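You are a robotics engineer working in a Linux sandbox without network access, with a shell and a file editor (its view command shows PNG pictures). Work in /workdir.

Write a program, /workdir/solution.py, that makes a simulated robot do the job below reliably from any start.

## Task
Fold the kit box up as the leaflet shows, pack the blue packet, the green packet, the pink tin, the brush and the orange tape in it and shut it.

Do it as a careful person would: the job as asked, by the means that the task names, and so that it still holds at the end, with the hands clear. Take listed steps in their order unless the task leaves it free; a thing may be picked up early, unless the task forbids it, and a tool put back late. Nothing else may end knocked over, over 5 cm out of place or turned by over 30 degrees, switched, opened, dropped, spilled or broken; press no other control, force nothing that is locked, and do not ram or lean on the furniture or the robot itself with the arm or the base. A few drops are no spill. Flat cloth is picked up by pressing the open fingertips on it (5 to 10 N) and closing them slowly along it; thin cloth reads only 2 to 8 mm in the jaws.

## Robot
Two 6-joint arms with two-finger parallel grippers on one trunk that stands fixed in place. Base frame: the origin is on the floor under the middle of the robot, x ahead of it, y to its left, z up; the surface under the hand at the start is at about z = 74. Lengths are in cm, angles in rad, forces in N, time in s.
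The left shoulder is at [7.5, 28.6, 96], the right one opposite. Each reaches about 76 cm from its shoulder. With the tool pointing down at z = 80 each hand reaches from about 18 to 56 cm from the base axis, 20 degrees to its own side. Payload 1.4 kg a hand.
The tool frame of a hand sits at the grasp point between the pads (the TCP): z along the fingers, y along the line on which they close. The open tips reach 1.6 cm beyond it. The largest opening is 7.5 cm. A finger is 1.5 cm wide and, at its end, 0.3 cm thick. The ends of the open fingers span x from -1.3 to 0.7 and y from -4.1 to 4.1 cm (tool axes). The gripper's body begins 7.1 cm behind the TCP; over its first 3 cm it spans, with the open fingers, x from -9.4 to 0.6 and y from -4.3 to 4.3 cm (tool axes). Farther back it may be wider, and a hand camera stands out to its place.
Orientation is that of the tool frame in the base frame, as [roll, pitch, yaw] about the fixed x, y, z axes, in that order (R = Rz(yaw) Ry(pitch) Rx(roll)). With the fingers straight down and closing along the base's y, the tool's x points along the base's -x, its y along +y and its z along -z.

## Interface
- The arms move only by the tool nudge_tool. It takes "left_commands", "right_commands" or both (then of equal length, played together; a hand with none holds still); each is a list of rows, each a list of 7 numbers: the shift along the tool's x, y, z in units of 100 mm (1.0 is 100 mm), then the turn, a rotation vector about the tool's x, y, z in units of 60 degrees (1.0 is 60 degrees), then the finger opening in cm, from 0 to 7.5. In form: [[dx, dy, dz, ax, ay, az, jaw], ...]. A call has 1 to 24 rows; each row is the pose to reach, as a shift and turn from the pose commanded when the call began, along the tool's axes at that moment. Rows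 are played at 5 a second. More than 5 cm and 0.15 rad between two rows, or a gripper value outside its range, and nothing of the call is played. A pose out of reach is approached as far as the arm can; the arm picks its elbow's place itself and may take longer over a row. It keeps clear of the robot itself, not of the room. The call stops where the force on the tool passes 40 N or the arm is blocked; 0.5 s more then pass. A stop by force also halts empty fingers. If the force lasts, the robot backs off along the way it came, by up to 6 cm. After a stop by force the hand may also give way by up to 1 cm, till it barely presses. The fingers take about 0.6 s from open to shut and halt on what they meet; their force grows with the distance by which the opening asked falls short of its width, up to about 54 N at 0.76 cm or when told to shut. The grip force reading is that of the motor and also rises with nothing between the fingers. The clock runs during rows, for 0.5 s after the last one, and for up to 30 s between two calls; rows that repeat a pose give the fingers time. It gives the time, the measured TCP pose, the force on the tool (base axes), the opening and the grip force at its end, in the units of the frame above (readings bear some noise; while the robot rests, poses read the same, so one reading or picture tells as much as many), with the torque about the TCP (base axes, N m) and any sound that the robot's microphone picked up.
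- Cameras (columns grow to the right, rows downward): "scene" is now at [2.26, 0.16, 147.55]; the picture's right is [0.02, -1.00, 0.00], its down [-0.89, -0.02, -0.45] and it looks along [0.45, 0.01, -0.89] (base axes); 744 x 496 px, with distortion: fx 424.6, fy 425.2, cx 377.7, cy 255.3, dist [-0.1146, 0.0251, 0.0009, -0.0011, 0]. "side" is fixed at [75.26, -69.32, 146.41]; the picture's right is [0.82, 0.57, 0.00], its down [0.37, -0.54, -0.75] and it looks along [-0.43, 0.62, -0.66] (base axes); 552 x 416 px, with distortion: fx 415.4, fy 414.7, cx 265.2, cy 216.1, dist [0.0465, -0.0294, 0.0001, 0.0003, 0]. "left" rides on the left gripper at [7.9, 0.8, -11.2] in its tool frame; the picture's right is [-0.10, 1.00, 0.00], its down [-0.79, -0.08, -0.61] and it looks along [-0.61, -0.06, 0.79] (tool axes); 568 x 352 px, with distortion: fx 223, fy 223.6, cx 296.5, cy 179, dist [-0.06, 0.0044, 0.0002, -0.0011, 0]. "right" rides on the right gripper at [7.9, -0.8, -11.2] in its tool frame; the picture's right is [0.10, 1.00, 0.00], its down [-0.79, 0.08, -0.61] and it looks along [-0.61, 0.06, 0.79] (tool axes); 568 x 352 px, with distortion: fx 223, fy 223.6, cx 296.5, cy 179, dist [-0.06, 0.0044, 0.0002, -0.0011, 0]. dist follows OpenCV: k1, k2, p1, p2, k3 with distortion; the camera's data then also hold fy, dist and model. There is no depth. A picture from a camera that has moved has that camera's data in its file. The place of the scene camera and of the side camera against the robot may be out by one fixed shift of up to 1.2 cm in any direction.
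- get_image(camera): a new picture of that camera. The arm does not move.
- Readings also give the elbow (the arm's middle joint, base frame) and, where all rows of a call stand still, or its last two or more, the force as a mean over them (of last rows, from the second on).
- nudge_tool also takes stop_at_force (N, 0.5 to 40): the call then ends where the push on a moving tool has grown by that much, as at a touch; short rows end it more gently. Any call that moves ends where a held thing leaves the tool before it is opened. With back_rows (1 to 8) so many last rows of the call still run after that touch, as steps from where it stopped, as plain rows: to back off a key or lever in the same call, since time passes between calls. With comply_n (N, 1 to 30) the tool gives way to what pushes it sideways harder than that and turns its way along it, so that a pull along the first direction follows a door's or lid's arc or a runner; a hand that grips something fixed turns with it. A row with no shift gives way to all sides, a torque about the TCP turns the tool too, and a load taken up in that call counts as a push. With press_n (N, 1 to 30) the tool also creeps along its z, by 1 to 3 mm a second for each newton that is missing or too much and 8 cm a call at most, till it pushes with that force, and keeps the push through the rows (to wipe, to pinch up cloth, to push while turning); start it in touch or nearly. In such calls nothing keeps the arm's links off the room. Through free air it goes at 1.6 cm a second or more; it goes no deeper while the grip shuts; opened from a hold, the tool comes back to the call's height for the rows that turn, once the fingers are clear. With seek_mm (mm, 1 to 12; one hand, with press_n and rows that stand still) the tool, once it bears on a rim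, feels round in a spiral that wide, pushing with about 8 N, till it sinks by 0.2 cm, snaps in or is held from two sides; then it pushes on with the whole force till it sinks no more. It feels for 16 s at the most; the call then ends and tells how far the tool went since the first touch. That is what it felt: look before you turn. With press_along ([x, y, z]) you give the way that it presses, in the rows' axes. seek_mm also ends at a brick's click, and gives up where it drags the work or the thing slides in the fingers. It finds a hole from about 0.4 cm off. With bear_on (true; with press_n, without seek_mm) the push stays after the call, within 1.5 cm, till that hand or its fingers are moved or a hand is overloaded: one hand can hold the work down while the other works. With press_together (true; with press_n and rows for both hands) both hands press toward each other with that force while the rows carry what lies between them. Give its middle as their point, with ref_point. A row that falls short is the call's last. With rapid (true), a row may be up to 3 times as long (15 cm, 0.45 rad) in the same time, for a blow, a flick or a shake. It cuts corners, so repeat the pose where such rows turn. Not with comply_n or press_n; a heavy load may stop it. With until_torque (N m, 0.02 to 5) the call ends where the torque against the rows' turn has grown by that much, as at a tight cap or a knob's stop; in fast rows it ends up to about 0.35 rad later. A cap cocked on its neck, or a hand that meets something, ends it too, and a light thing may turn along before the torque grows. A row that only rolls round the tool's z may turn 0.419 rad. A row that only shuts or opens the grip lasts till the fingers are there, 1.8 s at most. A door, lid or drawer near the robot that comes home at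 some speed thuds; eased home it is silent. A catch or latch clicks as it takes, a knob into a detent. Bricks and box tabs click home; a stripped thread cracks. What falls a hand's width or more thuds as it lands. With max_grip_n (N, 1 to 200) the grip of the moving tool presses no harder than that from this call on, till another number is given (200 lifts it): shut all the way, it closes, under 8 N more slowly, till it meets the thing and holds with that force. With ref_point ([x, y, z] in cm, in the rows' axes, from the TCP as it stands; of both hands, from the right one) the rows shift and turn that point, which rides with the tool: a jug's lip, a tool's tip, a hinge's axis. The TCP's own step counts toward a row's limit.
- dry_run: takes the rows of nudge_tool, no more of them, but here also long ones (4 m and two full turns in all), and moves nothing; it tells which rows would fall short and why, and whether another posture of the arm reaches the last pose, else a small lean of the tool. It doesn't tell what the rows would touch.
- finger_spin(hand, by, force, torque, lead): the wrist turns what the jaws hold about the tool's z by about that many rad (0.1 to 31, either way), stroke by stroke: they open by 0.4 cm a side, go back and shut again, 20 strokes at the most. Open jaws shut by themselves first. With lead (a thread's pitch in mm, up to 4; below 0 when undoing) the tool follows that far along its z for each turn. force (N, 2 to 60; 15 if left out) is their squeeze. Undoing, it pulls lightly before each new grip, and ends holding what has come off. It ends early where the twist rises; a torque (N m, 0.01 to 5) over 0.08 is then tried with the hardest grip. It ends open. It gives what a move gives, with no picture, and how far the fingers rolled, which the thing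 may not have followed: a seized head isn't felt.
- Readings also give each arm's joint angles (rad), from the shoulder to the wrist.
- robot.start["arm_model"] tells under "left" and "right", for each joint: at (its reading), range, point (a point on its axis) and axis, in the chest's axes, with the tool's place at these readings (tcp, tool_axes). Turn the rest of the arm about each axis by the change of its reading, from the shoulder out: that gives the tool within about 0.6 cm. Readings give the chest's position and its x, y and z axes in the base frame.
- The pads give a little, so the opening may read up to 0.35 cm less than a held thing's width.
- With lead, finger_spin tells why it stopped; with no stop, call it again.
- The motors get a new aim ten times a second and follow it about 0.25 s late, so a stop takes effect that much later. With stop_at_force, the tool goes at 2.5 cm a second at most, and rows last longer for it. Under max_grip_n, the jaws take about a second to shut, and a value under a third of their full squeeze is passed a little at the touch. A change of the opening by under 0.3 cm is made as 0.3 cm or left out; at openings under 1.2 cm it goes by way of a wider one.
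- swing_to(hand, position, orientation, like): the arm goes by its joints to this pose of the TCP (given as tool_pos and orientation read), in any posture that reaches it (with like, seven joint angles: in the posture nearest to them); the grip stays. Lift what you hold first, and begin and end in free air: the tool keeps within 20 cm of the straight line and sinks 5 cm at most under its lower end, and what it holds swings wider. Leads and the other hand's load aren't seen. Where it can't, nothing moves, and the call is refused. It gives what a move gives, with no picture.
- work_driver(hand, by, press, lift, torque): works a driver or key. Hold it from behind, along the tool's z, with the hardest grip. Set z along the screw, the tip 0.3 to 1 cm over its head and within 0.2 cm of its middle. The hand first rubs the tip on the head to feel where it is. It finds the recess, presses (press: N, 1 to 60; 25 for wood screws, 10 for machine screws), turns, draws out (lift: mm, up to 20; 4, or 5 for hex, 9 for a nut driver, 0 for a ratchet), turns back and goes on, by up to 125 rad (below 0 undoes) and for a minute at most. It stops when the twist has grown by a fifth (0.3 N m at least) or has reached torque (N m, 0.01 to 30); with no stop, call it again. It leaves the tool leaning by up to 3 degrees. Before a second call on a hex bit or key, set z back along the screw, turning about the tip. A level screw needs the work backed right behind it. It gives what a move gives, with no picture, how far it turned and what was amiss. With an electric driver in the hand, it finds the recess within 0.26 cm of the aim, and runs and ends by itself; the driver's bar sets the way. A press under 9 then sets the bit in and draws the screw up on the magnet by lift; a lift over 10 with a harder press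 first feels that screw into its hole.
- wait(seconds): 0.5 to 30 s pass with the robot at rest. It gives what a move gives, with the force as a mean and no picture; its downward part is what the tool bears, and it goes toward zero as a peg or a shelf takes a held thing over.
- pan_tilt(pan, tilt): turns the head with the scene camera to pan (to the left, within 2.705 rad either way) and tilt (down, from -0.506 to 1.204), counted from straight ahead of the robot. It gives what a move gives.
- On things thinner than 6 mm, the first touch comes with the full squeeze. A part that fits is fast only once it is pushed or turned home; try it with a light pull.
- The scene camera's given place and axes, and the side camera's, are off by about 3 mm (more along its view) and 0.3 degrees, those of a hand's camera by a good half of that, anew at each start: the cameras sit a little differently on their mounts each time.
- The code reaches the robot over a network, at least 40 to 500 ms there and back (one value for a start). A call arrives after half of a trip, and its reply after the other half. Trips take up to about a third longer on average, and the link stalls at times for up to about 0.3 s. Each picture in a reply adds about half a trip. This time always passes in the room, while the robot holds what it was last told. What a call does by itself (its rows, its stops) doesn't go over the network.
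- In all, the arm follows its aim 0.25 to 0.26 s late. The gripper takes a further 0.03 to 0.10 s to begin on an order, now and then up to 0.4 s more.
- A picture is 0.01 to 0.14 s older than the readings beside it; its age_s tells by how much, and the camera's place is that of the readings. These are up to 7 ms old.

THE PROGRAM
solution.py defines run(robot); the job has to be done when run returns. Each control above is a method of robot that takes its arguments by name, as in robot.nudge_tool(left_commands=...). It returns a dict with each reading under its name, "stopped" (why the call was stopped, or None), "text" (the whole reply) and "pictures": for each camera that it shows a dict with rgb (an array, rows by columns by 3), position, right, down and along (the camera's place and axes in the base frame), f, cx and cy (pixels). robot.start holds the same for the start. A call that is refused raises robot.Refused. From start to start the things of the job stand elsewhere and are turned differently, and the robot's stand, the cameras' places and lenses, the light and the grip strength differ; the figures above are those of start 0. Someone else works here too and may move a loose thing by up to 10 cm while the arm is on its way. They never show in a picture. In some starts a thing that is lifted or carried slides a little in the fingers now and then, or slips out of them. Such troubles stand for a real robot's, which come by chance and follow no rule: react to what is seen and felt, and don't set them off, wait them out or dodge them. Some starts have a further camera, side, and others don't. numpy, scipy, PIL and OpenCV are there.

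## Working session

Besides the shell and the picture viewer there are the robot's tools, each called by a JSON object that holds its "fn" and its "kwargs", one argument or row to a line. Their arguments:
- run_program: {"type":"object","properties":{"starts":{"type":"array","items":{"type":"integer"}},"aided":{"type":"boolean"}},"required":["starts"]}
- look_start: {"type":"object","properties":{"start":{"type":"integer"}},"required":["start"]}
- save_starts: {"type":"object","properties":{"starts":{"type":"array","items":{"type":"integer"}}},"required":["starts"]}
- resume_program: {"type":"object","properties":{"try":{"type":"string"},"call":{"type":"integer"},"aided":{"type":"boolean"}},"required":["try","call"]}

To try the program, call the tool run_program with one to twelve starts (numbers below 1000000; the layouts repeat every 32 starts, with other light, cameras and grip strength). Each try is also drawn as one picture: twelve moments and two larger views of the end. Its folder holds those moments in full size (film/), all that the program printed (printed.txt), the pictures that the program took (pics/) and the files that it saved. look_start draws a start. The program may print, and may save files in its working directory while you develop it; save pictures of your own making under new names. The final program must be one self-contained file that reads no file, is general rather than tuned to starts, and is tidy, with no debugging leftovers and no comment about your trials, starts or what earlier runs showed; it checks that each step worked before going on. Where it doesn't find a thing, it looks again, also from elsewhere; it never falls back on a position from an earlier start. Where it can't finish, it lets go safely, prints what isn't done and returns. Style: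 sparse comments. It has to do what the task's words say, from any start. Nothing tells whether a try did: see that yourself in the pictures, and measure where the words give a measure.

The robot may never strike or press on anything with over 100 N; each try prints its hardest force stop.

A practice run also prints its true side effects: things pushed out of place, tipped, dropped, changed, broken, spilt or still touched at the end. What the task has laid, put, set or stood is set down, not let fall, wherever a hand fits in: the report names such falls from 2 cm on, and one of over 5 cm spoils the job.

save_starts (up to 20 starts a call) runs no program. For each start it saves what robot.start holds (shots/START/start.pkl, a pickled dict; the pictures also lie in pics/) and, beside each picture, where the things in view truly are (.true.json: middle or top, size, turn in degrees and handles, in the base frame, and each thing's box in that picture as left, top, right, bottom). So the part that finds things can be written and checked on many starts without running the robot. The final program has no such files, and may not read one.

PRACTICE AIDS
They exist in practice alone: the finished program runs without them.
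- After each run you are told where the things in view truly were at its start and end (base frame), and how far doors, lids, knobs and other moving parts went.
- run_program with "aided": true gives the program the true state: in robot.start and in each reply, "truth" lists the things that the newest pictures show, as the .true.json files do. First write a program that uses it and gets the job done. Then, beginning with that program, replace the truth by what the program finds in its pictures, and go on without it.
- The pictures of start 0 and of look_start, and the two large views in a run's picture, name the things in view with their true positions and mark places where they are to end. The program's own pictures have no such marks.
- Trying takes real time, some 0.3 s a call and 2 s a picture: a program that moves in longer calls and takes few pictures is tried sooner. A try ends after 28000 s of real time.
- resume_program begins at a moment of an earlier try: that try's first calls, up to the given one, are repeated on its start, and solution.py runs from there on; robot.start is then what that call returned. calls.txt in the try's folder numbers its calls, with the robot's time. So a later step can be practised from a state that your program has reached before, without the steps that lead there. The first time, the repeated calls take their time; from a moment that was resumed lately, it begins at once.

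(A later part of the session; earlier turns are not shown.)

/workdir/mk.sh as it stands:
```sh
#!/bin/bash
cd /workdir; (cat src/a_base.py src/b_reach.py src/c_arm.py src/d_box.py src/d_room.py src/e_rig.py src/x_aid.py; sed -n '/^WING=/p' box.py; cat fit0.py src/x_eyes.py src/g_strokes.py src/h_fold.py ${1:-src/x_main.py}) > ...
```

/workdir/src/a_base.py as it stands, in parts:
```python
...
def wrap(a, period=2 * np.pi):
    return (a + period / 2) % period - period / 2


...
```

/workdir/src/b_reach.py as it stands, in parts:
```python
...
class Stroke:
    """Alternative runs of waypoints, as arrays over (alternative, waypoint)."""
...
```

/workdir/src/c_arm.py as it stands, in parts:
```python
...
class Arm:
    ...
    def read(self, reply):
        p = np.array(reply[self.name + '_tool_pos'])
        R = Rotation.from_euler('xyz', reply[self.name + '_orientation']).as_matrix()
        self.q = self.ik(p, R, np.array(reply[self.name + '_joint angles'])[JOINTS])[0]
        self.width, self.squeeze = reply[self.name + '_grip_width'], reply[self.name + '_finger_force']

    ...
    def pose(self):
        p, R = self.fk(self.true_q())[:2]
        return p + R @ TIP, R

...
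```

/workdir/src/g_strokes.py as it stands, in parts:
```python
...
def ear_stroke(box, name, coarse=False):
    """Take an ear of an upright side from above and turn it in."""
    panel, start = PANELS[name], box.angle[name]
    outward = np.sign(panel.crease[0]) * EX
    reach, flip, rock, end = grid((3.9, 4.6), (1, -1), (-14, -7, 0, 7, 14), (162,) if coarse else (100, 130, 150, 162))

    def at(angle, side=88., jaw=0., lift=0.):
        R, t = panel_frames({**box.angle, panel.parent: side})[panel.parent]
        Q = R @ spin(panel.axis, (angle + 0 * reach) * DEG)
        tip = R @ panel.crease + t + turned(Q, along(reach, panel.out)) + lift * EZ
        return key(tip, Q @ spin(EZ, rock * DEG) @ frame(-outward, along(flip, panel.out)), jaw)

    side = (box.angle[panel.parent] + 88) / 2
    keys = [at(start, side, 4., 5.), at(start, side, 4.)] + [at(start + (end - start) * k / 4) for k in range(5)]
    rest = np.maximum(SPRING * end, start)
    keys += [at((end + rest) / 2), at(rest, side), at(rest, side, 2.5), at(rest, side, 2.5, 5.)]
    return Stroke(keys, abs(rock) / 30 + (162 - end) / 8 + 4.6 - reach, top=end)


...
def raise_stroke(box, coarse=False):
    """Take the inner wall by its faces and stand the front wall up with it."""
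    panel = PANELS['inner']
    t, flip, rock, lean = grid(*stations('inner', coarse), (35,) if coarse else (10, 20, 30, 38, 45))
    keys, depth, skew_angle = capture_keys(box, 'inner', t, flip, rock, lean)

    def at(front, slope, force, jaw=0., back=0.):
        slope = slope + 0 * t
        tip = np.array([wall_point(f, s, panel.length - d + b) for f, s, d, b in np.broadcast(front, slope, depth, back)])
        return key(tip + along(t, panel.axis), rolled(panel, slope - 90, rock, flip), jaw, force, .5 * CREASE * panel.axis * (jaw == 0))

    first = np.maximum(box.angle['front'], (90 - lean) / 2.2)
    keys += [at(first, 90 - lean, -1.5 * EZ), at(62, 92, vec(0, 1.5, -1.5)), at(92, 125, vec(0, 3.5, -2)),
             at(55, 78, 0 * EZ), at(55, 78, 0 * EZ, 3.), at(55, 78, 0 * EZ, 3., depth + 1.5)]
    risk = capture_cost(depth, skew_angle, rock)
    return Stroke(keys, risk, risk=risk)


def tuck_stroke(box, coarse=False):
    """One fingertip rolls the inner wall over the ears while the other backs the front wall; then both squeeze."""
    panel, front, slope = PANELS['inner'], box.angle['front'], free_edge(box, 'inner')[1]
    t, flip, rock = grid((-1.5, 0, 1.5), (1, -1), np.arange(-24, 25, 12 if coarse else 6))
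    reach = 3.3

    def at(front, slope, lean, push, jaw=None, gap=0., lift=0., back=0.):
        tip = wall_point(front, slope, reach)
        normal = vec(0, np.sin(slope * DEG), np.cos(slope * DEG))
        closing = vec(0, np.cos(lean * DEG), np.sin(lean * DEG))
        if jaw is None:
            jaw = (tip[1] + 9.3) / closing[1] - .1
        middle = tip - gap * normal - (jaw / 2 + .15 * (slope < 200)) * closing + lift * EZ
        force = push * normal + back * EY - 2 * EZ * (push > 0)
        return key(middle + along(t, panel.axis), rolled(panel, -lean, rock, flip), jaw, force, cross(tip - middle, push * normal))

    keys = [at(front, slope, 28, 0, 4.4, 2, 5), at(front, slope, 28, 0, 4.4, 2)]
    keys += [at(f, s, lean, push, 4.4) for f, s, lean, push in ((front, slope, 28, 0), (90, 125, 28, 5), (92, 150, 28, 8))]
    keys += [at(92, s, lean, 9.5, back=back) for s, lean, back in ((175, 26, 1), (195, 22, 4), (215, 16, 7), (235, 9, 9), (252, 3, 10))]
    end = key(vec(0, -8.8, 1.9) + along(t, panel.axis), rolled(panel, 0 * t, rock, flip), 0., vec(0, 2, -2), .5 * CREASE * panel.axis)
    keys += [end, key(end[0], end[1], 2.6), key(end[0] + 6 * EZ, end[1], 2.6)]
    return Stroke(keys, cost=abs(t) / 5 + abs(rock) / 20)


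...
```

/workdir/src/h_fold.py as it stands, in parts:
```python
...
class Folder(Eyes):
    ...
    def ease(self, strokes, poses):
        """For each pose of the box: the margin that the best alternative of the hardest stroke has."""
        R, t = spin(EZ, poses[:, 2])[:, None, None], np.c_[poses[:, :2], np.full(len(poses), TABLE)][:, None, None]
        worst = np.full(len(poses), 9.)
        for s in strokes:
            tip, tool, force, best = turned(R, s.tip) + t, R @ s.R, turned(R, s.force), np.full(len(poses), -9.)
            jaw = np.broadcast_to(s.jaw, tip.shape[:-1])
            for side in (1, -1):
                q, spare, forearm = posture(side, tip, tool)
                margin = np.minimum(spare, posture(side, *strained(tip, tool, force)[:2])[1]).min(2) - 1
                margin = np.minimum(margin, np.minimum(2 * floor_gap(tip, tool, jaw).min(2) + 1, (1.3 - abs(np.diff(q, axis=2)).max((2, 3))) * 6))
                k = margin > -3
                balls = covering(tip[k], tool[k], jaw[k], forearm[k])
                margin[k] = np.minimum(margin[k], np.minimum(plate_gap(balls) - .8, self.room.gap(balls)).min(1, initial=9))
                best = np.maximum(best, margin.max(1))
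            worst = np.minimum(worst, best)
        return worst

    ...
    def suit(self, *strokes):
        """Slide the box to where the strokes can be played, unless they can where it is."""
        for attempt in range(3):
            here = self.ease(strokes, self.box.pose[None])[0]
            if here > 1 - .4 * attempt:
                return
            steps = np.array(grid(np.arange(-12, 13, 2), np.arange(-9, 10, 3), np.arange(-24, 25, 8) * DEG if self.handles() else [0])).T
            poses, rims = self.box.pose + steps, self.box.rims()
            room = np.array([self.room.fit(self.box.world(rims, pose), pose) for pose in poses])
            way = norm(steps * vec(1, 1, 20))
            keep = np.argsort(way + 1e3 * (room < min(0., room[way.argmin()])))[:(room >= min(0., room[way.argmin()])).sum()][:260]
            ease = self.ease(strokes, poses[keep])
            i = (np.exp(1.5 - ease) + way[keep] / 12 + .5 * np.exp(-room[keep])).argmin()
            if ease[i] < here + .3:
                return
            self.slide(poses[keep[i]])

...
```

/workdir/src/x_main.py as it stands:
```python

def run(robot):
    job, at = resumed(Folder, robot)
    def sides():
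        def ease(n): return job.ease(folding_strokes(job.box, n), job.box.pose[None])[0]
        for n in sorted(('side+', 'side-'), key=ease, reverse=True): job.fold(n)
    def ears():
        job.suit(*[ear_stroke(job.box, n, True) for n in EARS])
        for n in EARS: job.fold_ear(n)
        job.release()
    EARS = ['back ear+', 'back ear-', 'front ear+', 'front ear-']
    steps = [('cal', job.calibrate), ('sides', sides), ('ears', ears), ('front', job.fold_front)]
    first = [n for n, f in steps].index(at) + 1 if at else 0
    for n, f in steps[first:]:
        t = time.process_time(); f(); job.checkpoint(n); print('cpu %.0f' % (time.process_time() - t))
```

```bash
cd /workdir; cat > /tmp/sub.py <<'EOF'
def sub(path, old, new, count=1):
    s = open(path).read()
    assert old in s, (path, old)
    open(path, 'w').write(s.replace(old, new, count))
H, G, B, M, E, D, C = ['/workdir/src/' + f for f in ('h_fold.py', 'g_strokes.py', 'b_reach.py', 'x_main.py', 'e_rig.py', 'd_box.py', 'c_arm.py')]
EOF
cat > /tmp/p2.py <<'EOF'
from sub import *
sub(G, "(162,) if coarse else (100, 130, 150, 162))", "(162,) if coarse else (65, 100, 130, 150, 162))")
sub(G, "return Stroke(keys, abs(rock) / 30 + (162 - end) / 8 + 4.6 - reach, top=end)", "return Stroke(keys, abs(rock) / 30 + (162 - end) / 8 + 4.6 - reach, panel.out[1], top=end)")
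sub(G, "    return Stroke(keys, risk, risk=risk)", "    return Stroke(keys, risk, -1, risk=risk)")
sub(G, "return Stroke(keys, cost=abs(t) / 5 + abs(rock) / 20)", "return Stroke(keys, abs(t) / 5 + abs(rock) / 20, -1)")
sub(H, "            for side in (1, -1):\n", "            for side in {1, -1} - {-np.sign(s.end[0] * np.cos(self.box.pose[2]))}:\n")
sub(H, "if here > 1 - .4 * attempt:", "if here > .6 - .3 * attempt:")
sub(H, "i = (np.exp(1.5 - ease) + way[keep] / 12 + .5 * np.exp(-room[keep])).argmin()",
 "astray = np.hypot(poses[keep, 1] + 2 * np.cos(poses[keep, 2]), 20 * wrap(poses[keep, 2], np.pi))\n            i = (np.exp(1.5 - ease) + way[keep] / 16 + astray / 20 + .5 * np.exp(-room[keep])).argmin()")
EOF
PYTHONPATH=/tmp python3 /tmp/p2.py; ./mk.sh; for s in 27 12 11; do echo == $s; timeout 280 python3 mock.py $s 2>&1 | grep -v '^ ' | tail -30; done
```

```text
== 27
30 70s roll r m0.7 side- [138.] 0.22 | [40.3 -5.6  5. ] s-=72
39 93s roll l m1.3 side- [151.] 0.22 | [40.3 -5.6  5. ] s-=79
43 103s slide l m3.9 [40.3 -5.6  0.1] [36.3 -5.6  0.2] | [36.3 -5.6 13. ] s-=79
52 124s pinch r m1.9 side+ 0.22 0.22 | [36.3 -5.6 13. ] s+=10 s-=79
59 135s pinch r m1.9 side+ 0.22 0.22 | [36.3 -5.6 13. ] s+=18 s-=79
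68 160s roll l m0.5 side+ [151.] 0.22 | [36.3 -5.6 13. ] s+=79 s-=79
checkpoint sides call 69
cpu 3
73 169s slide l m3.9 [36.3 -5.6  0.2] [38.3 -2.6 -0.1] | [38.3 -2.6 -3. ] s+=79 s-=79
83 202s ear l m0.3 back ear+ [162.] 0.22 | [38.3 -2.6 -3. ] s+=79 be+=84 s-=79
93 234s ear l m1.0 back ear- [162.] 0.22 | [38.3 -2.6 -3. ] s+=79 be+=84 s-=79 be-=84
103 265s ear r m2.3 front ear+ [162.] 0.22 | [38.3 -2.6 -3. ] s+=79 fe+=84 be+=84 s-=79 be-=84
113 296s ear r m1.5 front ear- [162.] 0.22 | [38.3 -2.6 -3. ] s+=79 fe+=84 be+=84 s-=79 fe-=84 be-=84
checkpoint ears call 115
cpu 3
123 314s pinch r m2.1 inner 0.22 0.22 | [38.3 -2.6 -3. ] inn=10 s+=79 fe+=84 be+=84 s-=79 fe-=84 be-=84
132 337s raise r m2.2 0.22 | [38.3 -2.6 -3. ] inn=10 s+=79 fe+=84 be+=84 s-=79 fe-=84 be-=84
133 340s raise r m2.2 | [38.3 -2.6 -3. ] fro=47 top=8 inn=8 s+=79 fe+=84 be+=84 s-=79 fe-=84 be-=84
136 345s tuck r m4.9 2 [  0.5 -16.4   7. ] [ -0.  -16.7   6.2] 4.4 [ 0.2 -0.2 -1. ] | [38.3 -2.6 -3. ] fro=47 top=8 inn=8 s+=79 fe+=84 be+=84 s-=79 fe-=84 be-=84
137 348s tuck r m4.9 3 [ 0.3 -8.4  6.3] [ 0.  -9.2  7.6] 4.4 [-0.9 -1.7  3. ] | [38.3 -2.6 -3. ] fro=47 top=8 inn=8 s+=79 fe+=84 be+=84 s-=79 fe-=84 be-=84
138 349s tuck r m4.9 4 [-0.1 -8.   4. ] [-0.  -7.9  6.5] 4.4 [-0.9 -1.6  2.9] | [38.3 -2.6 -3. ] fro=47 top=8 inn=8 s+=79 fe+=84 be+=84 s-=79 fe-=84 be-=84
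139 351s tuck r m4.9 5 [-0.6 -9.2  1.7] [ 0.  -7.3  5.1] 4.44 [-0.7 -1.2  2.6] | [38.3 -2.6 -3. ] fro=47 top=8 inn=8 s+=79 fe+=84 be+=84 s-=79 fe-=84 be-=84
140 352s tuck r m4.9 6 [-1.4 -9.4  0.9] [ 0.  -7.3  4. ] 4.34 [ 0.4 -0.1  0.9] | [38.3 -2.6 -3. ] fro=47 top=8 inn=8 s+=79 fe+=84 be+=84 s-=79 fe-=84 be-=84
141 353s tuck r m4.9 7 [-1.2 -8.7  0.6] [-0.  -7.4  3.2] 3.79 [0.4 0.  0.9] | [38.3 -2.6 -3. ] fro=47 top=8 inn=8 s+=79 fe+=84 be+=84 s-=79 fe-=84 be-=84
142 355s tuck r m4.9 8 [-0.8 -8.4  0.6] [-0.  -7.7  2.5] 2.95 [0.4 0.2 0.8] | [38.3 -2.6 -3. ] fro=47 top=8 inn=8 s+=79 fe+=84 be+=84 s-=79 fe-=84 be-=84
143 356s tuck r m4.9 9 [-0.5 -8.3  0.7] [ 0.  -8.2  2.1] 2.08 [0.4 0.3 0.5] | [38.3 -2.6 -3. ] fro=47 top=8 inn=8 s+=79 fe+=84 be+=84 s-=79 fe-=84 be-=84
144 358s tuck r m4.9 0.22 [] | [38.3 -2.6 -3. ] fro=47 top=8 inn=8 s+=79 fe+=84 be+=84 s-=79 fe-=84 be-=84
checkpoint front call 147
cpu 1
calls 147 time 362
== 12
28 57s pinch r m1.9 side- 0.22 0.22 | [ 38.5 -13.    1. ] s-=24
36 82s roll r m0.8 side- [145.] 0.22 | [ 38.5 -13.    1. ] s-=75
41 98s slide r m4.0 [ 38.5 -13.    0. ] [36.5 -7.  -0.1] | [36.5 -7.  -7. ] s-=75
48 112s pinch r m1.9 side+ 0.22 0.22 | [36.5 -7.  -7. ] s+=10 s-=75
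55 123s pinch r m1.9 side+ 0.22 0.22 | [36.5 -7.  -7. ] s+=18 s-=75
63 148s roll r m1.5 side+ [145.] 0.22 | [36.5 -7.  -7. ] s+=75 s-=75
checkpoint sides call 64
cpu 3
69 164s slide r m4.0 [36.5 -7.  -0.1] [38.5  2.   0. ] | [38.5  2.   1. ] s+=75 s-=75
78 193s ear l m1.8 back ear+ [162.] 0.22 | [38.5  2.   1. ] s+=75 be+=84 s-=75
88 224s ear l m2.2 back ear- [162.] 0.22 | [38.5  2.   1. ] s+=75 be+=84 s-=75 be-=84
98 258s ear r m0.7 front ear+ [162.] 0.22 | [38.5  2.   1. ] s+=75 fe+=84 be+=84 s-=75 be-=84
108 289s ear r m0.1 front ear- [162.] 0.22 | [38.5  2.   1. ] s+=75 fe+=84 be+=84 s-=75 fe-=84 be-=84
checkpoint ears call 110
cpu 3
118 306s pinch r m2.1 inner 0.22 0.22 | [38.5  2.   1. ] inn=10 s+=75 fe+=84 be+=84 s-=75 fe-=84 be-=84
127 330s raise r m1.5 0.22 | [38.5  2.   1. ] inn=10 s+=75 fe+=84 be+=84 s-=75 fe-=84 be-=84
128 333s raise r m1.5 | [38.5  2.   1. ] fro=47 top=8 inn=8 s+=75 fe+=84 be+=84 s-=75 fe-=84 be-=84
131 338s tuck r m4.9 2 [  0.4 -16.6   7.1] [ -0.  -16.7   6.2] 4.4 [ 0.5  0.  -0.5] | [38.5  2.   1. ] fro=47 top=8 inn=8 s+=75 fe+=84 be+=84 s-=75 fe-=84 be-=84
132 341s tuck r m4.9 3 [ 0.2 -8.3  6.1] [-0.  -9.2  7.6] 4.4 [-0.8 -1.9  2.9] | [38.5  2.   1. ] fro=47 top=8 inn=8 s+=75 fe+=84 be+=84 s-=75 fe-=84 be-=84
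133 342s tuck r m4.9 4 [-0.3 -8.   3.7] [ 0.  -7.9  6.5] 4.4 [-0.8 -1.7  2.8] | [38.5  2.   1. ] fro=47 top=8 inn=8 s+=75 fe+=84 be+=84 s-=75 fe-=84 be-=84
134 344s tuck r m4.9 5 [-0.8 -9.3  1.2] [ 0.  -7.3  5.1] 4.44 [-0.6 -1.2  2.5] | [38.5  2.   1. ] fro=47 top=8 inn=8 s+=75 fe+=84 be+=84 s-=75 fe-=84 be-=84
135 345s tuck r m4.9 6 [-1.6 -9.5  0.4] [-0.  -7.3  4. ] 4.34 [ 0.4 -0.1  0.9] | [38.5  2.   1. ] fro=47 top=8 inn=8 s+=75 fe+=84 be+=84 s-=75 fe-=84 be-=84
136 346s tuck r m4.9 7 [-1.3 -8.8  0.2] [-0.  -7.4  3.2] 3.79 [0.4 0.  0.9] | [38.5  2.   1. ] fro=47 top=8 inn=8 s+=75 fe+=84 be+=84 s-=75 fe-=84 be-=84
137 348s tuck r m4.9 8 [-0.9 -8.4  0.3] [-0.  -7.7  2.5] 2.95 [0.4 0.2 0.8] | [38.5  2.   1. ] fro=47 top=8 inn=8 s+=75 fe+=84 be+=84 s-=75 fe-=84 be-=84
138 349s tuck r m4.9 9 [-0.6 -8.3  0.5] [-0.  -8.2  2.1] 2.08 [0.4 0.3 0.6] | [38.5  2.   1. ] fro=47 top=8 inn=8 s+=75 fe+=84 be+=84 s-=75 fe-=84 be-=84
139 350s tuck r m4.9 0.22 [] | [38.5  2.   1. ] fro=47 top=8 inn=8 s+=75 fe+=84 be+=84 s-=75 fe-=84 be-=84
checkpoint front call 142
cpu 1
calls 142 time 355
== 11
19 35s pinch l m2.1 side- 0.22 0.22 | [45.5 -1.9 13. ] s-=18
26 53s roll l m0.5 side- [145.] 0.22 | [45.5 -1.9 13. ] s-=75
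31 70s slide r m6.4 [45.5 -1.9  0.2] [41.5 -1.9  0.4] | [41.5 -1.9 21. ] s-=75
39 91s pinch l m2.1 side+ 0.22 0.22 | [41.5 -1.9 21. ] s+=10 s-=75
46 102s pinch l m2.1 side+ 0.22 0.22 | [41.5 -1.9 21. ] s+=18 s-=75
53 118s roll l m1.5 side+ [151.] 0.22 | [41.5 -1.9 21. ] s+=79 s-=75
checkpoint sides call 54
cpu 3
60 136s slide r m4.4 [41.5 -1.9  0.4] [37.5 -1.9 -0.1] | [37.5 -1.9 -3. ] s+=79 s-=75
69 166s ear l m0.9 back ear+ [162.] 0.22 | [37.5 -1.9 -3. ] s+=79 be+=84 s-=75
79 198s ear l m1.1 back ear- [162.] 0.22 | [37.5 -1.9 -3. ] s+=79 be+=84 s-=75 be-=84
89 229s ear r m2.8 front ear+ [162.] 0.22 | [37.5 -1.9 -3. ] s+=79 fe+=84 be+=84 s-=75 be-=84
99 260s ear r m0.4 front ear- [162.] 0.22 | [37.5 -1.9 -3. ] s+=79 fe+=84 be+=84 s-=75 fe-=84 be-=84
checkpoint ears call 101
cpu 3
109 279s pinch r m2.1 inner 0.22 0.22 | [37.5 -1.9 -3. ] inn=10 s+=79 fe+=84 be+=84 s-=75 fe-=84 be-=84
118 301s raise r m1.9 0.22 | [37.5 -1.9 -3. ] inn=10 s+=79 fe+=84 be+=84 s-=75 fe-=84 be-=84
119 305s raise r m1.9 | [37.5 -1.9 -3. ] fro=47 top=8 inn=8 s+=79 fe+=84 be+=84 s-=75 fe-=84 be-=84
122 310s tuck r m4.9 2 [  0.4 -16.5   7. ] [  0.  -16.7   6.2] 4.4 [ 0.4 -0.  -0.9] | [37.5 -1.9 -3. ] fro=47 top=8 inn=8 s+=79 fe+=84 be+=84 s-=75 fe-=84 be-=84
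123 312s tuck r m4.9 3 [ 0.4 -8.4  6.4] [ 0.  -9.2  7.6] 4.4 [-1.  -1.8  3.1] | [37.5 -1.9 -3. ] fro=47 top=8 inn=8 s+=79 fe+=84 be+=84 s-=75 fe-=84 be-=84
124 314s tuck r m4.9 4 [-0.1 -8.1  4.1] [-0.  -7.9  6.5] 4.4 [-0.9 -1.7  3. ] | [37.5 -1.9 -3. ] fro=47 top=8 inn=8 s+=79 fe+=84 be+=84 s-=75 fe-=84 be-=84
125 315s tuck r m4.9 5 [-0.6 -9.2  1.7] [ 0.  -7.3  5.1] 4.44 [-0.7 -1.2  2.6] | [37.5 -1.9 -3. ] fro=47 top=8 inn=8 s+=79 fe+=84 be+=84 s-=75 fe-=84 be-=84
126 316s tuck r m4.9 6 [-1.4 -9.4  0.9] [ 0.  -7.3  4. ] 4.34 [ 0.4 -0.1  0.9] | [37.5 -1.9 -3. ] fro=47 top=8 inn=8 s+=79 fe+=84 be+=84 s-=75 fe-=84 be-=84
127 317s tuck r m4.9 7 [-1.1 -8.8  0.7] [-0.  -7.4  3.2] 3.79 [0.4 0.  0.9] | [37.5 -1.9 -3. ] fro=47 top=8 inn=8 s+=79 fe+=84 be+=84 s-=75 fe-=84 be-=84
128 319s tuck r m4.9 8 [-0.8 -8.4  0.6] [-0.  -7.7  2.5] 2.95 [0.4 0.2 0.8] | [37.5 -1.9 -3. ] fro=47 top=8 inn=8 s+=79 fe+=84 be+=84 s-=75 fe-=84 be-=84
129 320s tuck r m4.9 9 [-0.5 -8.3  0.7] [ 0.  -8.2  2.1] 2.08 [0.4 0.3 0.6] | [37.5 -1.9 -3. ] fro=47 top=8 inn=8 s+=79 fe+=84 be+=84 s-=75 fe-=84 be-=84
130 322s tuck r m4.9 0.22 [] | [37.5 -1.9 -3. ] fro=47 top=8 inn=8 s+=79 fe+=84 be+=84 s-=75 fe-=84 be-=84
checkpoint front call 133
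cpu 1
calls 133 time 326
```

{"fn": "run_program", "kwargs": {
  "starts": [27],
  "aided": true
}}

```text
start 27: the program crashed; ended at 640 s after 469 calls; force stops 0; side effects: wj kit inner is still touched; wj kit lid is still touched; picture: runs/034_start27/film.png
truly, at the start (base frame, cm): kit box middle [44.3, -5.6, 74.1], turned 5.0 degrees; blue packet middle [36.0, -42.2, 74.9], turned -77.0 degrees; kit box inside top [44.3, -5.4, 74.3], turned 5.0 degrees; green packet middle [52.5, -47.4, 74.9], turned 61.0 degrees; pink tin middle [57.8, -34.0, 74.8], turned 19.0 degrees; brush middle [42.0, 37.0, 74.9], turned -46.0 degrees; orange tape middle [62.8, 32.6, 74.9], turned -150.0 degrees; kit box lid flap middle [41.6, 28.0, 74.1], turned to 0.0 degrees (shut 90.0, open 0.0); kit box left lid wing middle [30.8, 16.7, 74.1], turned to 0.0 degrees (shut 90.0, open 0.0); kit box lid middle [42.5, 17.3, 74.1], turned to 0.0 degrees (shut 90.0, open 0.0); kit box left front ear middle [32.6, -18.3, 74.1], turned to -0.0 degrees (shut 90.0, open 0.0); kit box inner wall middle [45.7, -23.0, 74.1], turned to -0.0 degrees (shut 90.0, open 0.0); kit box right lid wing middle [54.1, 18.6, 74.1], turned to 0.0 degrees (shut 90.0, open 0.0); kit box wall top middle [45.4, -20.1, 74.1], turned to -0.0 degrees (shut 90.0, open 0.0); kit box left back ear middle [30.7, 5.1, 74.1], turned to 0.0 degrees (shut 90.0, open 0.0)
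truly, at the end (base frame, cm): kit box middle [37.3, -0.3, 74.2], turned 4.0 degrees; blue packet middle [36.0, -42.2, 74.9], turned -77.0 degrees; kit box inside top [37.3, -0.1, 74.3], turned 4.0 degrees; green packet middle [52.5, -47.4, 74.9], turned 61.0 degrees; pink tin middle [57.8, -34.0, 74.8], turned 19.0 degrees; brush middle [43.6, 38.3, 74.9], turned -24.0 degrees; orange tape middle [62.8, 32.6, 74.9], turned -150.0 degrees; kit box inner wall middle [37.9, -9.3, 80.9], turned to 48.5 degrees (shut 90.0, open 0.0); kit box wall top middle [38.0, -11.4, 79.2], turned to 30.8 degrees (shut 90.0, open 0.0); kit box lid middle [35.9, 22.6, 74.1], turned to 0.1 degrees (shut 90.0, open 0.0); kit box back wall middle [36.6, 11.4, 74.1], turned to -0.1 degrees (shut 90.0, open 0.0); kit box front wall middle [37.9, -10.4, 76.5], turned to 66.5 degrees (shut 90.0, open 0.0); kit box left front ear middle [29.9, -9.8, 77.4], turned to 85.6 degrees (shut 90.0, open 0.0); kit box right front ear middle [45.8, -8.8, 77.3], turned to 85.9 degrees (shut 90.0, open 0.0); kit box left back ear middle [28.7, 8.4, 77.3], turned to 83.2 degrees (shut 90.0, open 0.0); kit box right back ear middle [44.8, 9.4, 77.3], turned to 81.6 degrees (shut 90.0, open 0.0)
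truly, parts that move: kit box lid flap turns from 90 (shut) to 0 (open) degrees: 0 at the start, 0 to 0 on the way, 0 at the end; kit box left lid wing turns from 90 (shut) to 0 (open) degrees: 0 at the start, 0 to 0.1 on the way, 0 at the end; kit box lid turns from 90 (shut) to 0 (open) degrees: 0 at the start, -0.3 to 1.7 on the way, 0.1 at the end; kit box left front ear turns from 90 (shut) to 0 (open) degrees: -0 at the start, -6.3 to 160.3 on the way, 85.6 at the end; kit box inner wall turns from 90 (shut) to 0 (open) degrees: -0 at the start, -0 to 90.6 on the way, 48.5 at the end; kit box right lid wing turns from 90 (shut) to 0 (open) degrees: 0 at the start, 0 to 0.5 on the way, 0.4 at the end; kit box wall top turns from 90 (shut) to 0 (open) degrees: -0 at the start, -0 to 65.1 on the way, 30.8 at the end; kit box left back ear turns from 90 (shut) to 0 (open) degrees: 0 at the start, -3.3 to 161.2 on the way, 83.2 at the end
 inn=56 s+=75 fe+=110 be+=82 s-=74 fe-=112 be-=83
431 614s tuck r m4.9 9 [-0.4 -7.2  5.4] [-0.  -8.2  2.1] 2.34 [  1.6   1.4 -20.9] | [37.3 -0.3  3. ] fro=94 top=31 inn=56 s+=75 fe+=112 be+=82 s-=74 fe-=113 be-=83
434 616s tuck r m4.9 0.0 [] | [37.3 -0.3  4. ] fro=94 top=47 inn=35 s+=75 fe+=114 be+=82 s-=74 fe-=116 be-=83
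442 624s tuck r m4.9 2 [ -0.2 -11.5   6.3] [  0.  -11.3   6.6] 4.39 [-0.3  0.2  0.1] | [37.3 -0.3  4. ] fro=61 top=35 inn=39 s+=75 fe+=86 be+=82 s-=74 fe-=86 be-=83
445 626s tuck r m4.9 3 [-1.  -9.   6.5] [ 0.  -9.2  7.6] 4.39 [0.6 0.2 1.6] | [37.3 -0.3  4. ] fro=72 top=36 inn=41 s+=75 fe+=86 be+=82 s-=74 fe-=86 be-=83
448 627s tuck r m4.9 4 [-0.9 -7.6  5.5] [ 0.  -7.9  6.5] 4.43 [ 0.7 -0.2 -3.1] | [37.3 -0.3  4. ] fro=82 top=38 inn=48 s+=75 fe+=97 be+=82 s-=74 fe-=98 be-=83
451 629s tuck r m4.9 5 [-0.9 -6.8  4.8] [ 0.  -7.3  5.1] 4.5 [ 1.1 -1.2 -9.4] | [37.3 -0.3  4. ] fro=91 top=35 inn=51 s+=75 fe+=110 be+=82 s-=74 fe-=112 be-=83
454 630s tuck r m4.9 6 [-0.9 -6.6  4.6] [ 0.  -7.3  4. ] 4.5 [  1.3   0.1 -13.6] | [37.3 -0.3  4. ] fro=94 top=35 inn=53 s+=75 fe+=114 be+=82 s-=74 fe-=116 be-=83
457 632s tuck r m4.9 7 [-0.9 -6.6  4.7] [-0.  -7.4  3.2] 4.1 [  1.3   1.8 -17.5] | [37.3 -0.3  4. ] fro=93 top=28 inn=64 s+=75 fe+=114 be+=82 s-=74 fe-=115 be-=83
460 634s tuck r m4.9 8 [-0.9 -6.9  4.8] [ 0.  -7.7  2.5] 3.56 [  1.5   1.8 -20.4] | [37.3 -0.3  4. ] fro=93 top=22 inn=72 s+=75 fe+=112 be+=82 s-=74 fe-=114 be-=83
463 635s tuck r m4.9 9 [-0.9 -7.   4.9] [-0.  -8.2  2.1] 3.35 [  1.7   0.4 -19.2] | [37.3 -0.3  4. ] fro=93 top=18 inn=79 s+=75 fe+=111 be+=82 s-=74 fe-=113 be-=83
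466 637s tuck r m4.9 3.17 [] | [37.3 -0.3  4. ] fro=92 top=9 inn=91 s+=75 fe+=109 be+=82 s-=74 fe-=111 be-=83
Traceback (most recent call last):
  File "solution.py", line 1210, in run
    t = time.process_time(); f(); job.checkpoint(n); print('cpu %.0f' % (time.process_time() - t))
                             ~^^
  File "solution.py", line 1193, in fold_front
    self.persist('rolling the front wall over', lambda: self.tucked, step, 8)
    ~~~~~~~~~~~~^^^^^^^^^^^^^^^^^^^^^^^^^^^^^^^^^^^^^^^^^^^^^^^^^^^^^^^^^^^^^
  File "solution.py", line 1106, in persist
    raise Trouble(what + ' is not done')
<run_path>.Trouble: rolling the front wall over is not done
```

```bash
cd /workdir; head -75 runs/034_start27/printed.txt | cut -c1-190
```

```text
cal left 6 [-1.  -0.1  0.2 -0.1 -1.4  4.9] 0.07
cal right 5 [-1.   0.5 -0.6  0.5 -2.5  2.7] 0.08
checkpoint cal call 29
cpu 1
36 64s slide l m5.5 [44.3 -5.6  0.1] [40.3 -5.6  0.1] | [42.  -5.5  5. ] 
49 93s pinch r m1.9 side- 6.48 2.7 | [41.8 -5.5  5. ] 
61 113s pinch r m1.9 side- 6.37 3.28 | [41.7 -5.5  4. ] 
73 132s pinch r m1.9 side- 6.44 3.96 | [41.5 -5.5  4. ] 
85 152s pinch r m1.9 side- 6.41 4.0 | [41.8 -5.6  4. ] s-=14
97 172s pinch r m1.9 side- 6.19 4.61 | [42.8 -5.3  5. ] s-=25
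106 189s slide l m5.5 [42.8 -5.3  0.1] [40.8 -5.3  0.1] | [41.8 -5.2  5. ] s-=25
117 212s roll l m0.7 side- [145.] 0.36 | [41.7 -5.9  5. ] s-=75
126 231s slide r m4.0 [41.7 -5.9  0.1] [37.7 -2.9  0.2] | [38.  -3.3 12. ] s-=75
140 260s pinch l m2.1 side+ 6.26 4.46 | [37.1 -3.3 12. ] s+=11 s-=74
152 281s pinch l m2.2 side+ 6.62 4.93 | [35.7 -3.6 12. ] s+=23 s-=74
163 297s roll l m0.8 side+ [151.] 0.4 | [36.3 -4.3 13. ] s+=75 be+=-2 s-=74
checkpoint sides call 164
cpu 4
172 308s slide l m3.4 [36.3 -4.3  0.2] [38.3 -1.3 -0.1] | [37.7 -0.5 -1. ] s+=75 be+=-2 s-=75
188 343s ear l m1.0 back ear+ [162.] 0.22 | [37.5 -0.4  0. ] s+=76 be+=82 s-=74
204 377s ear l m0.2 back ear- [162.] 0.22 | [37.6 -0.3 -1. ] s+=75 be+=82 s-=75 be-=84
220 410s ear r m2.0 front ear+ [162.] 0.22 | [37.4 -0.3 -2. ] s+=76 fe+=82 be+=82 s-=75 be-=84
230 426s slide r m3.7 [37.4 -0.3 -0. ] [37.4 -0.3  0.1] | [37.4 -1.   3. ] s+=76 fe+=82 be+=82 s-=75 be-=84
246 459s ear r m1.4 front ear- [162.] 0.22 | [37.4 -1.   3. ] s+=76 fe+=82 be+=82 s-=86 fe-=84 be-=84
checkpoint ears call 248
cpu 5
261 485s pinch r m2.1 inner 5.87 4.82 | [37.2 -0.3  3. ] top=5 inn=4 s+=75 fe+=82 be+=82 s-=75 fe-=83 be-=83
274 509s raise r m2.3 0.18 | [37.2 -0.3  3. ] fro=87 top=24 inn=15 s+=75 fe+=82 be+=82 s-=74 fe-=90 be-=83
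277 512s raise r m2.3 | [37.2 -0.3  3. ] fro=41 top=12 inn=7 s+=75 fe+=82 be+=82 s-=74 fe-=84 be-=83
282 519s tuck r m4.9 2 [ -0.2 -17.3   5.6] [ -0.  -17.2   5.7] 4.39 [-0.2  0.3 -0.3] | [37.2 -0.3  3. ] fro=42 top=12 inn=7 s+=75 fe+=82 be+=82 s-=74 fe-=84 be-=83
285 522s tuck r m4.9 3 [-0.2 -9.5  6.4] [-0.  -9.2  7.6] 4.36 [-0.5  1.9  0.3] | [37.2 -0.3  3. ] fro=94 top=17 inn=10 s+=75 fe+=104 be+=82 s-=74 fe-=104 be-=83
288 523s tuck r m4.9 4 [-0.2 -8.3  5.6] [ 0.  -7.9  6.5] 4.39 [-0.2  2.4 -6. ] | [37.2 -0.3  3. ] fro=99 top=30 inn=17 s+=75 fe+=130 be+=82 s-=74 fe-=127 be-=83
291 524s tuck r m4.9 5 [-0.2 -7.6  4.8] [-0.  -7.3  5.1] 4.43 [  0.1   1.1 -11.2] | [37.2 -0.3  3. ] fro=103 top=46 inn=18 s+=75 fe+=144 be+=82 s-=74 fe-=138 be-=83
294 526s tuck r m4.9 6 [-0.2 -7.5  4.7] [-0.  -7.3  4. ] 4.43 [  0.4   2.8 -16.6] | [37.2 -0.3  3. ] fro=104 top=47 inn=18 s+=75 fe+=143 be+=82 s-=74 fe-=146 be-=83
297 528s tuck r m4.9 7 [-0.3 -7.1  4.9] [ 0.  -7.4  3.2] 3.78 [  0.8   3.1 -18.8] | [37.2 -0.3  3. ] fro=104 top=48 inn=17 s+=75 fe+=147 be+=82 s-=74 fe-=146 be-=83
300 529s tuck r m4.9 8 [-0.2 -6.9  5.1] [ 0.  -7.7  2.5] 2.92 [  1.2   2.2 -21.2] | [37.2 -0.3  3. ] fro=105 top=50 inn=17 s+=75 fe+=147 be+=82 s-=74 fe-=148 be-=83
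303 531s tuck r m4.9 9 [-0.2 -6.5  5.2] [-0.  -8.2  2.1] 2.05 [  1.6   0.4 -20.3] | [37.2 -0.3  3. ] fro=104 top=50 inn=17 s+=75 fe+=147 be+=82 s-=74 fe-=149 be-=83
306 532s tuck r m4.9 0.0 [] | [37.2 -0.3  3. ] fro=107 top=57 inn=10 s+=75 fe+=150 be+=82 s-=74 fe-=150 be-=83
314 540s tuck r m4.9 2 [ -0.2 -13.6   7.1] [  0.  -13.5   7.4] 4.39 [-0.1  0.2  0.1] | [37.2 -0.3  3. ] fro=61 top=30 inn=8 s+=75 fe+=86 be+=82 s-=74 fe-=86 be-=83
317 543s tuck r m4.9 3 [-0.2 -8.9  6.7] [-0.  -9.2  7.6] 4.39 [-0.3  0.3  1. ] | [37.2 -0.3  3. ] fro=91 top=32 inn=8 s+=75 fe+=102 be+=82 s-=74 fe-=102 be-=83
320 544s tuck r m4.9 4 [-0.2 -7.4  5.6] [ 0.  -7.9  6.5] 4.43 [-0.  -0.7 -3.2] | [37.2 -0.3  3. ] fro=99 top=43 inn=11 s+=75 fe+=122 be+=82 s-=74 fe-=122 be-=83
323 546s tuck r m4.9 5 [-0.3 -7.   5.1] [-0.  -7.3  5.1] 4.43 [  0.5  -0.  -10.9] | [37.2 -0.3  3. ] fro=100 top=49 inn=14 s+=75 fe+=130 be+=82 s-=74 fe-=130 be-=83
326 547s tuck r m4.9 6 [-0.3 -7.   5. ] [-0.  -7.3  4. ] 4.43 [  0.6   2.2 -16.6] | [37.2 -0.3  3. ] fro=100 top=51 inn=15 s+=75 fe+=132 be+=82 s-=74 fe-=132 be-=83
329 549s tuck r m4.9 7 [-0.3 -6.7  5.2] [ 0.  -7.4  3.2] 3.78 [  0.9   3.3 -21.1] | [37.2 -0.3  3. ] fro=100 top=52 inn=15 s+=75 fe+=135 be+=82 s-=74 fe-=134 be-=83
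332 550s tuck r m4.9 8 [-0.3 -6.5  5.4] [ 0.  -7.7  2.5] 3.02 [  1.5   1.9 -21.4] | [37.2 -0.3  3. ] fro=100 top=53 inn=16 s+=75 fe+=137 be+=82 s-=74 fe-=136 be-=83
335 552s tuck r m4.9 9 [-0.3 -6.5  5.4] [-0.  -8.2  2.1] 2.09 [  1.7   0.4 -20.5] | [37.3 -0.3  3. ] fro=101 top=55 inn=14 s+=75 fe+=140 be+=82 s-=74 fe-=140 be-=83
338 553s tuck r m4.9 0.0 [] | [37.3 -0.3  3. ] fro=100 top=60 inn=13 s+=75 fe+=143 be+=82 s-=74 fe-=143 be-=83
346 562s tuck r m4.9 2 [ -0.1 -13.5   7.3] [ -0.  -13.4   7.4] 4.39 [-0.3  0.3 -0.2] | [37.3 -0.3  3. ] fro=61 top=31 inn=8 s+=75 fe+=86 be+=82 s-=74 fe-=86 be-=83
349 564s tuck r m4.9 3 [-0.2 -8.9  6.6] [-0.  -9.2  7.6] 4.39 [-0.3  0.6  0.1] | [37.3 -0.3  3. ] fro=90 top=35 inn=8 s+=75 fe+=97 be+=82 s-=74 fe-=97 be-=83
352 565s tuck r m4.9 4 [-0.2 -7.6  5.6] [ 0.  -7.9  6.5] 4.43 [-0.1  0.3 -4.6] | [37.3 -0.3  3. ] fro=94 top=48 inn=13 s+=75 fe+=111 be+=82 s-=74 fe-=111 be-=83
355 567s tuck r m4.9 5 [-0.2 -7.4  5.1] [-0.  -7.3  5.1] 4.43 [  0.1   1.5 -12.7] | [37.3 -0.3  3. ] fro=94 top=54 inn=18 s+=75 fe+=115 be+=82 s-=74 fe-=115 be-=83
358 568s tuck r m4.9 6 [-0.3 -7.4  5. ] [-0.  -7.3  4. ] 4.43 [  0.4   3.2 -17.6] | [37.3 -0.3  3. ] fro=94 top=55 inn=19 s+=75 fe+=116 be+=82 s-=74 fe-=116 be-=83
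361 570s tuck r m4.9 7 [-0.2 -7.1  5.1] [ 0.  -7.4  3.2] 3.78 [  0.9   3.5 -20.1] | [37.3 -0.3  3. ] fro=94 top=57 inn=20 s+=75 fe+=117 be+=82 s-=74 fe-=117 be-=83
364 571s tuck r m4.9 8 [-0.3 -6.9  5.3] [ 0.  -7.7  2.5] 3.1 [  1.3   2.5 -21.9] | [37.3 -0.3  3. ] fro=94 top=58 inn=22 s+=75 fe+=117 be+=82 s-=74 fe-=117 be-=83
367 573s tuck r m4.9 9 [-0.2 -7.2  5.4] [-0.  -8.2  2.1] 2.05 [  1.4   1.5 -21.9] | [37.3 -0.3  3. ] fro=94 top=60 inn=20 s+=75 fe+=122 be+=82 s-=74 fe-=120 be-=83
370 575s tuck r m4.9 0.0 [] | [37.3 -0.3  3. ] fro=94 top=65 inn=14 s+=75 fe+=122 be+=82 s-=74 fe-=122 be-=83
378 583s tuck r m4.9 2 [ -0.2 -13.2   7. ] [ -0.  -13.    7.4] 4.39 [-0.3  0.   0.5] | [37.3 -0.3  3. ] fro=61 top=35 inn=9 s+=75 fe+=86 be+=82 s-=74 fe-=86 be-=83
381 584s tuck r m4.9 3 [-0.2 -8.9  6.6] [-0.  -9.2  7.6] 4.39 [-0.4  0.4  0.6] | [37.3 -0.3  3. ] fro=88 top=37 inn=9 s+=75 fe+=94 be+=82 s-=74 fe-=95 be-=83
384 586s tuck r m4.9 4 [-0.1 -7.6  5.5] [ 0.  -7.9  6.5] 4.43 [-0.1  0.3 -4.7] | [37.3 -0.3  3. ] fro=94 top=49 inn=15 s+=75 fe+=108 be+=82 s-=74 fe-=109 be-=83
387 588s tuck r m4.9 5 [-0.2 -7.4  5. ] [-0.  -7.3  5.1] 4.43 [  0.2   1.  -11.8] | [37.3 -0.3  3. ] fro=94 top=54 inn=21 s+=75 fe+=111 be+=82 s-=74 fe-=112 be-=83
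390 589s tuck r m4.9 6 [-0.2 -7.3  4.9] [-0.  -7.3  4. ] 4.43 [  0.5   2.6 -16.4] | [37.3 -0.3  3. ] fro=93 top=57 inn=22 s+=75 fe+=112 be+=82 s-=74 fe-=113 be-=83
393 590s tuck r m4.9 7 [-0.2 -7.1  5. ] [ 0.  -7.4  3.2] 3.78 [  0.8   3.3 -19.5] | [37.3 -0.3  3. ] fro=93 top=58 inn=24 s+=75 fe+=113 be+=82 s-=74 fe-=113 be-=83
396 593s tuck r m4.9 8 [-0.2 -7.1  4.9] [ 0.  -7.7  2.5] 3.28 [  1.1   2.3 -20.4] | [37.3 -0.3  3. ] fro=92 top=51 inn=40 s+=75 fe+=112 be+=82 s-=74 fe-=112 be-=83
399 594s tuck r m4.9 9 [-0.2 -7.4  5. ] [-0.  -8.2  2.1] 2.56 [  1.4   1.3 -18.6] | [37.3 -0.3  3. ] fro=92 top=32 inn=67 s+=75 fe+=109 be+=82 s-=74 fe-=109 be-=83
402 596s tuck r m4.9 2.2 [] | [37.3 -0.3  3. ] fro=92 top=21 inn=83 s+=75 fe+=106 be+=82 s-=74 fe-=107 be-=83
410 604s tuck r m4.9 2 [ -0.3 -11.4   6.3] [  0.  -11.2   6.5] 4.36 [-0.3 -0.2  0.9] | [37.3 -0.3  3. ] fro=61 top=35 inn=41 s+=75 fe+=86 be+=82 s-=74 fe-=86 be-=83
413 605s tuck r m4.9 3 [-0.6 -8.9  6.9] [-0.  -9.2  7.6] 4.36 [ 0.4  0.8 -0.1] | [37.3 -0.3  3. ] fro=70 top=35 inn=41 s+=75 fe+=86 be+=82 s-=74 fe-=86 be-=83
416 607s tuck r m4.9 4 [-0.4 -8.   5.8] [ 0.  -7.9  6.5] 4.36 [ 0.2  2.  -6.5] | [37.3 -0.3  3. ] fro=76 top=38 inn=48 s+=75 fe+=88 be+=82 s-=74 fe-=90 be-=83
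419 608s tuck r m4.9 5 [-0.4 -7.8  5.7] [-0.  -7.3  5.1] 4.36 [  0.7   3.1 -15.6] | [37.3 -0.3  3. ] fro=78 top=38 inn=48 s+=75 fe+=91 be+=82 s-=74 fe-=92 be-=83
422 610s tuck r m4.9 6 [-0.4 -7.6  5.6] [-0.  -7.3  4. ] 4.36 [  1.    4.  -20.1] | [37.3 -0.3  3. ] fro=81 top=38 inn=48 s+=75 fe+=95 be+=82 s-=74 fe-=97 be-=83
425 611s tuck r m4.9 7 [-0.4 -6.7  5.5] [ 0.  -7.4  3.2] 3.74 [  1.4   2.9 -20.5] | [37.3 -0.3  3. ] fro=94 top=34 inn=43 s+=75 fe+=110 be+=82 s-=74 fe-=112 be-=83
428 613s tuck r m4.9 8 [-0.4 -6.9  5.3] [ 0.  -7.7  2.5] 3.2 [  1.3   2.4 -21.9] | [37.3 -0.3  3. ] fro=94 top=28 inn=56 s+=75 fe+=110 be+=82 s-=74 fe-=112 be-=83
431 614s tuck r m4.9 9 [-0.4 -7.2  5.4] [-0.  -8.2  2.1] 2.34 [  1.6   1.4 -20.9] | [37.3 -0.3  3. ] fro=94 top=31 inn=56 s+=75 fe+=112 be+=82 s-=74 fe-=113 be-=83
434 616s tuck r m4.9 0.0 [] | [37.3 -0.3  4. ] fro=94 top=47 inn=35 s+=75 fe+=114 be+=82 s-=74 fe-=116 be-=83
442 624s tuck r m4.9 2 [ -0.2 -11.5   6.3] [  0.  -11.3   6.6] 4.39 [-0.3  0.2  0.1] | [37.3 -0.3  4. ] fro=61 top=35 inn=39 s+=75 fe+=86 be+=82 s-=74 fe-=86 be-=83
```

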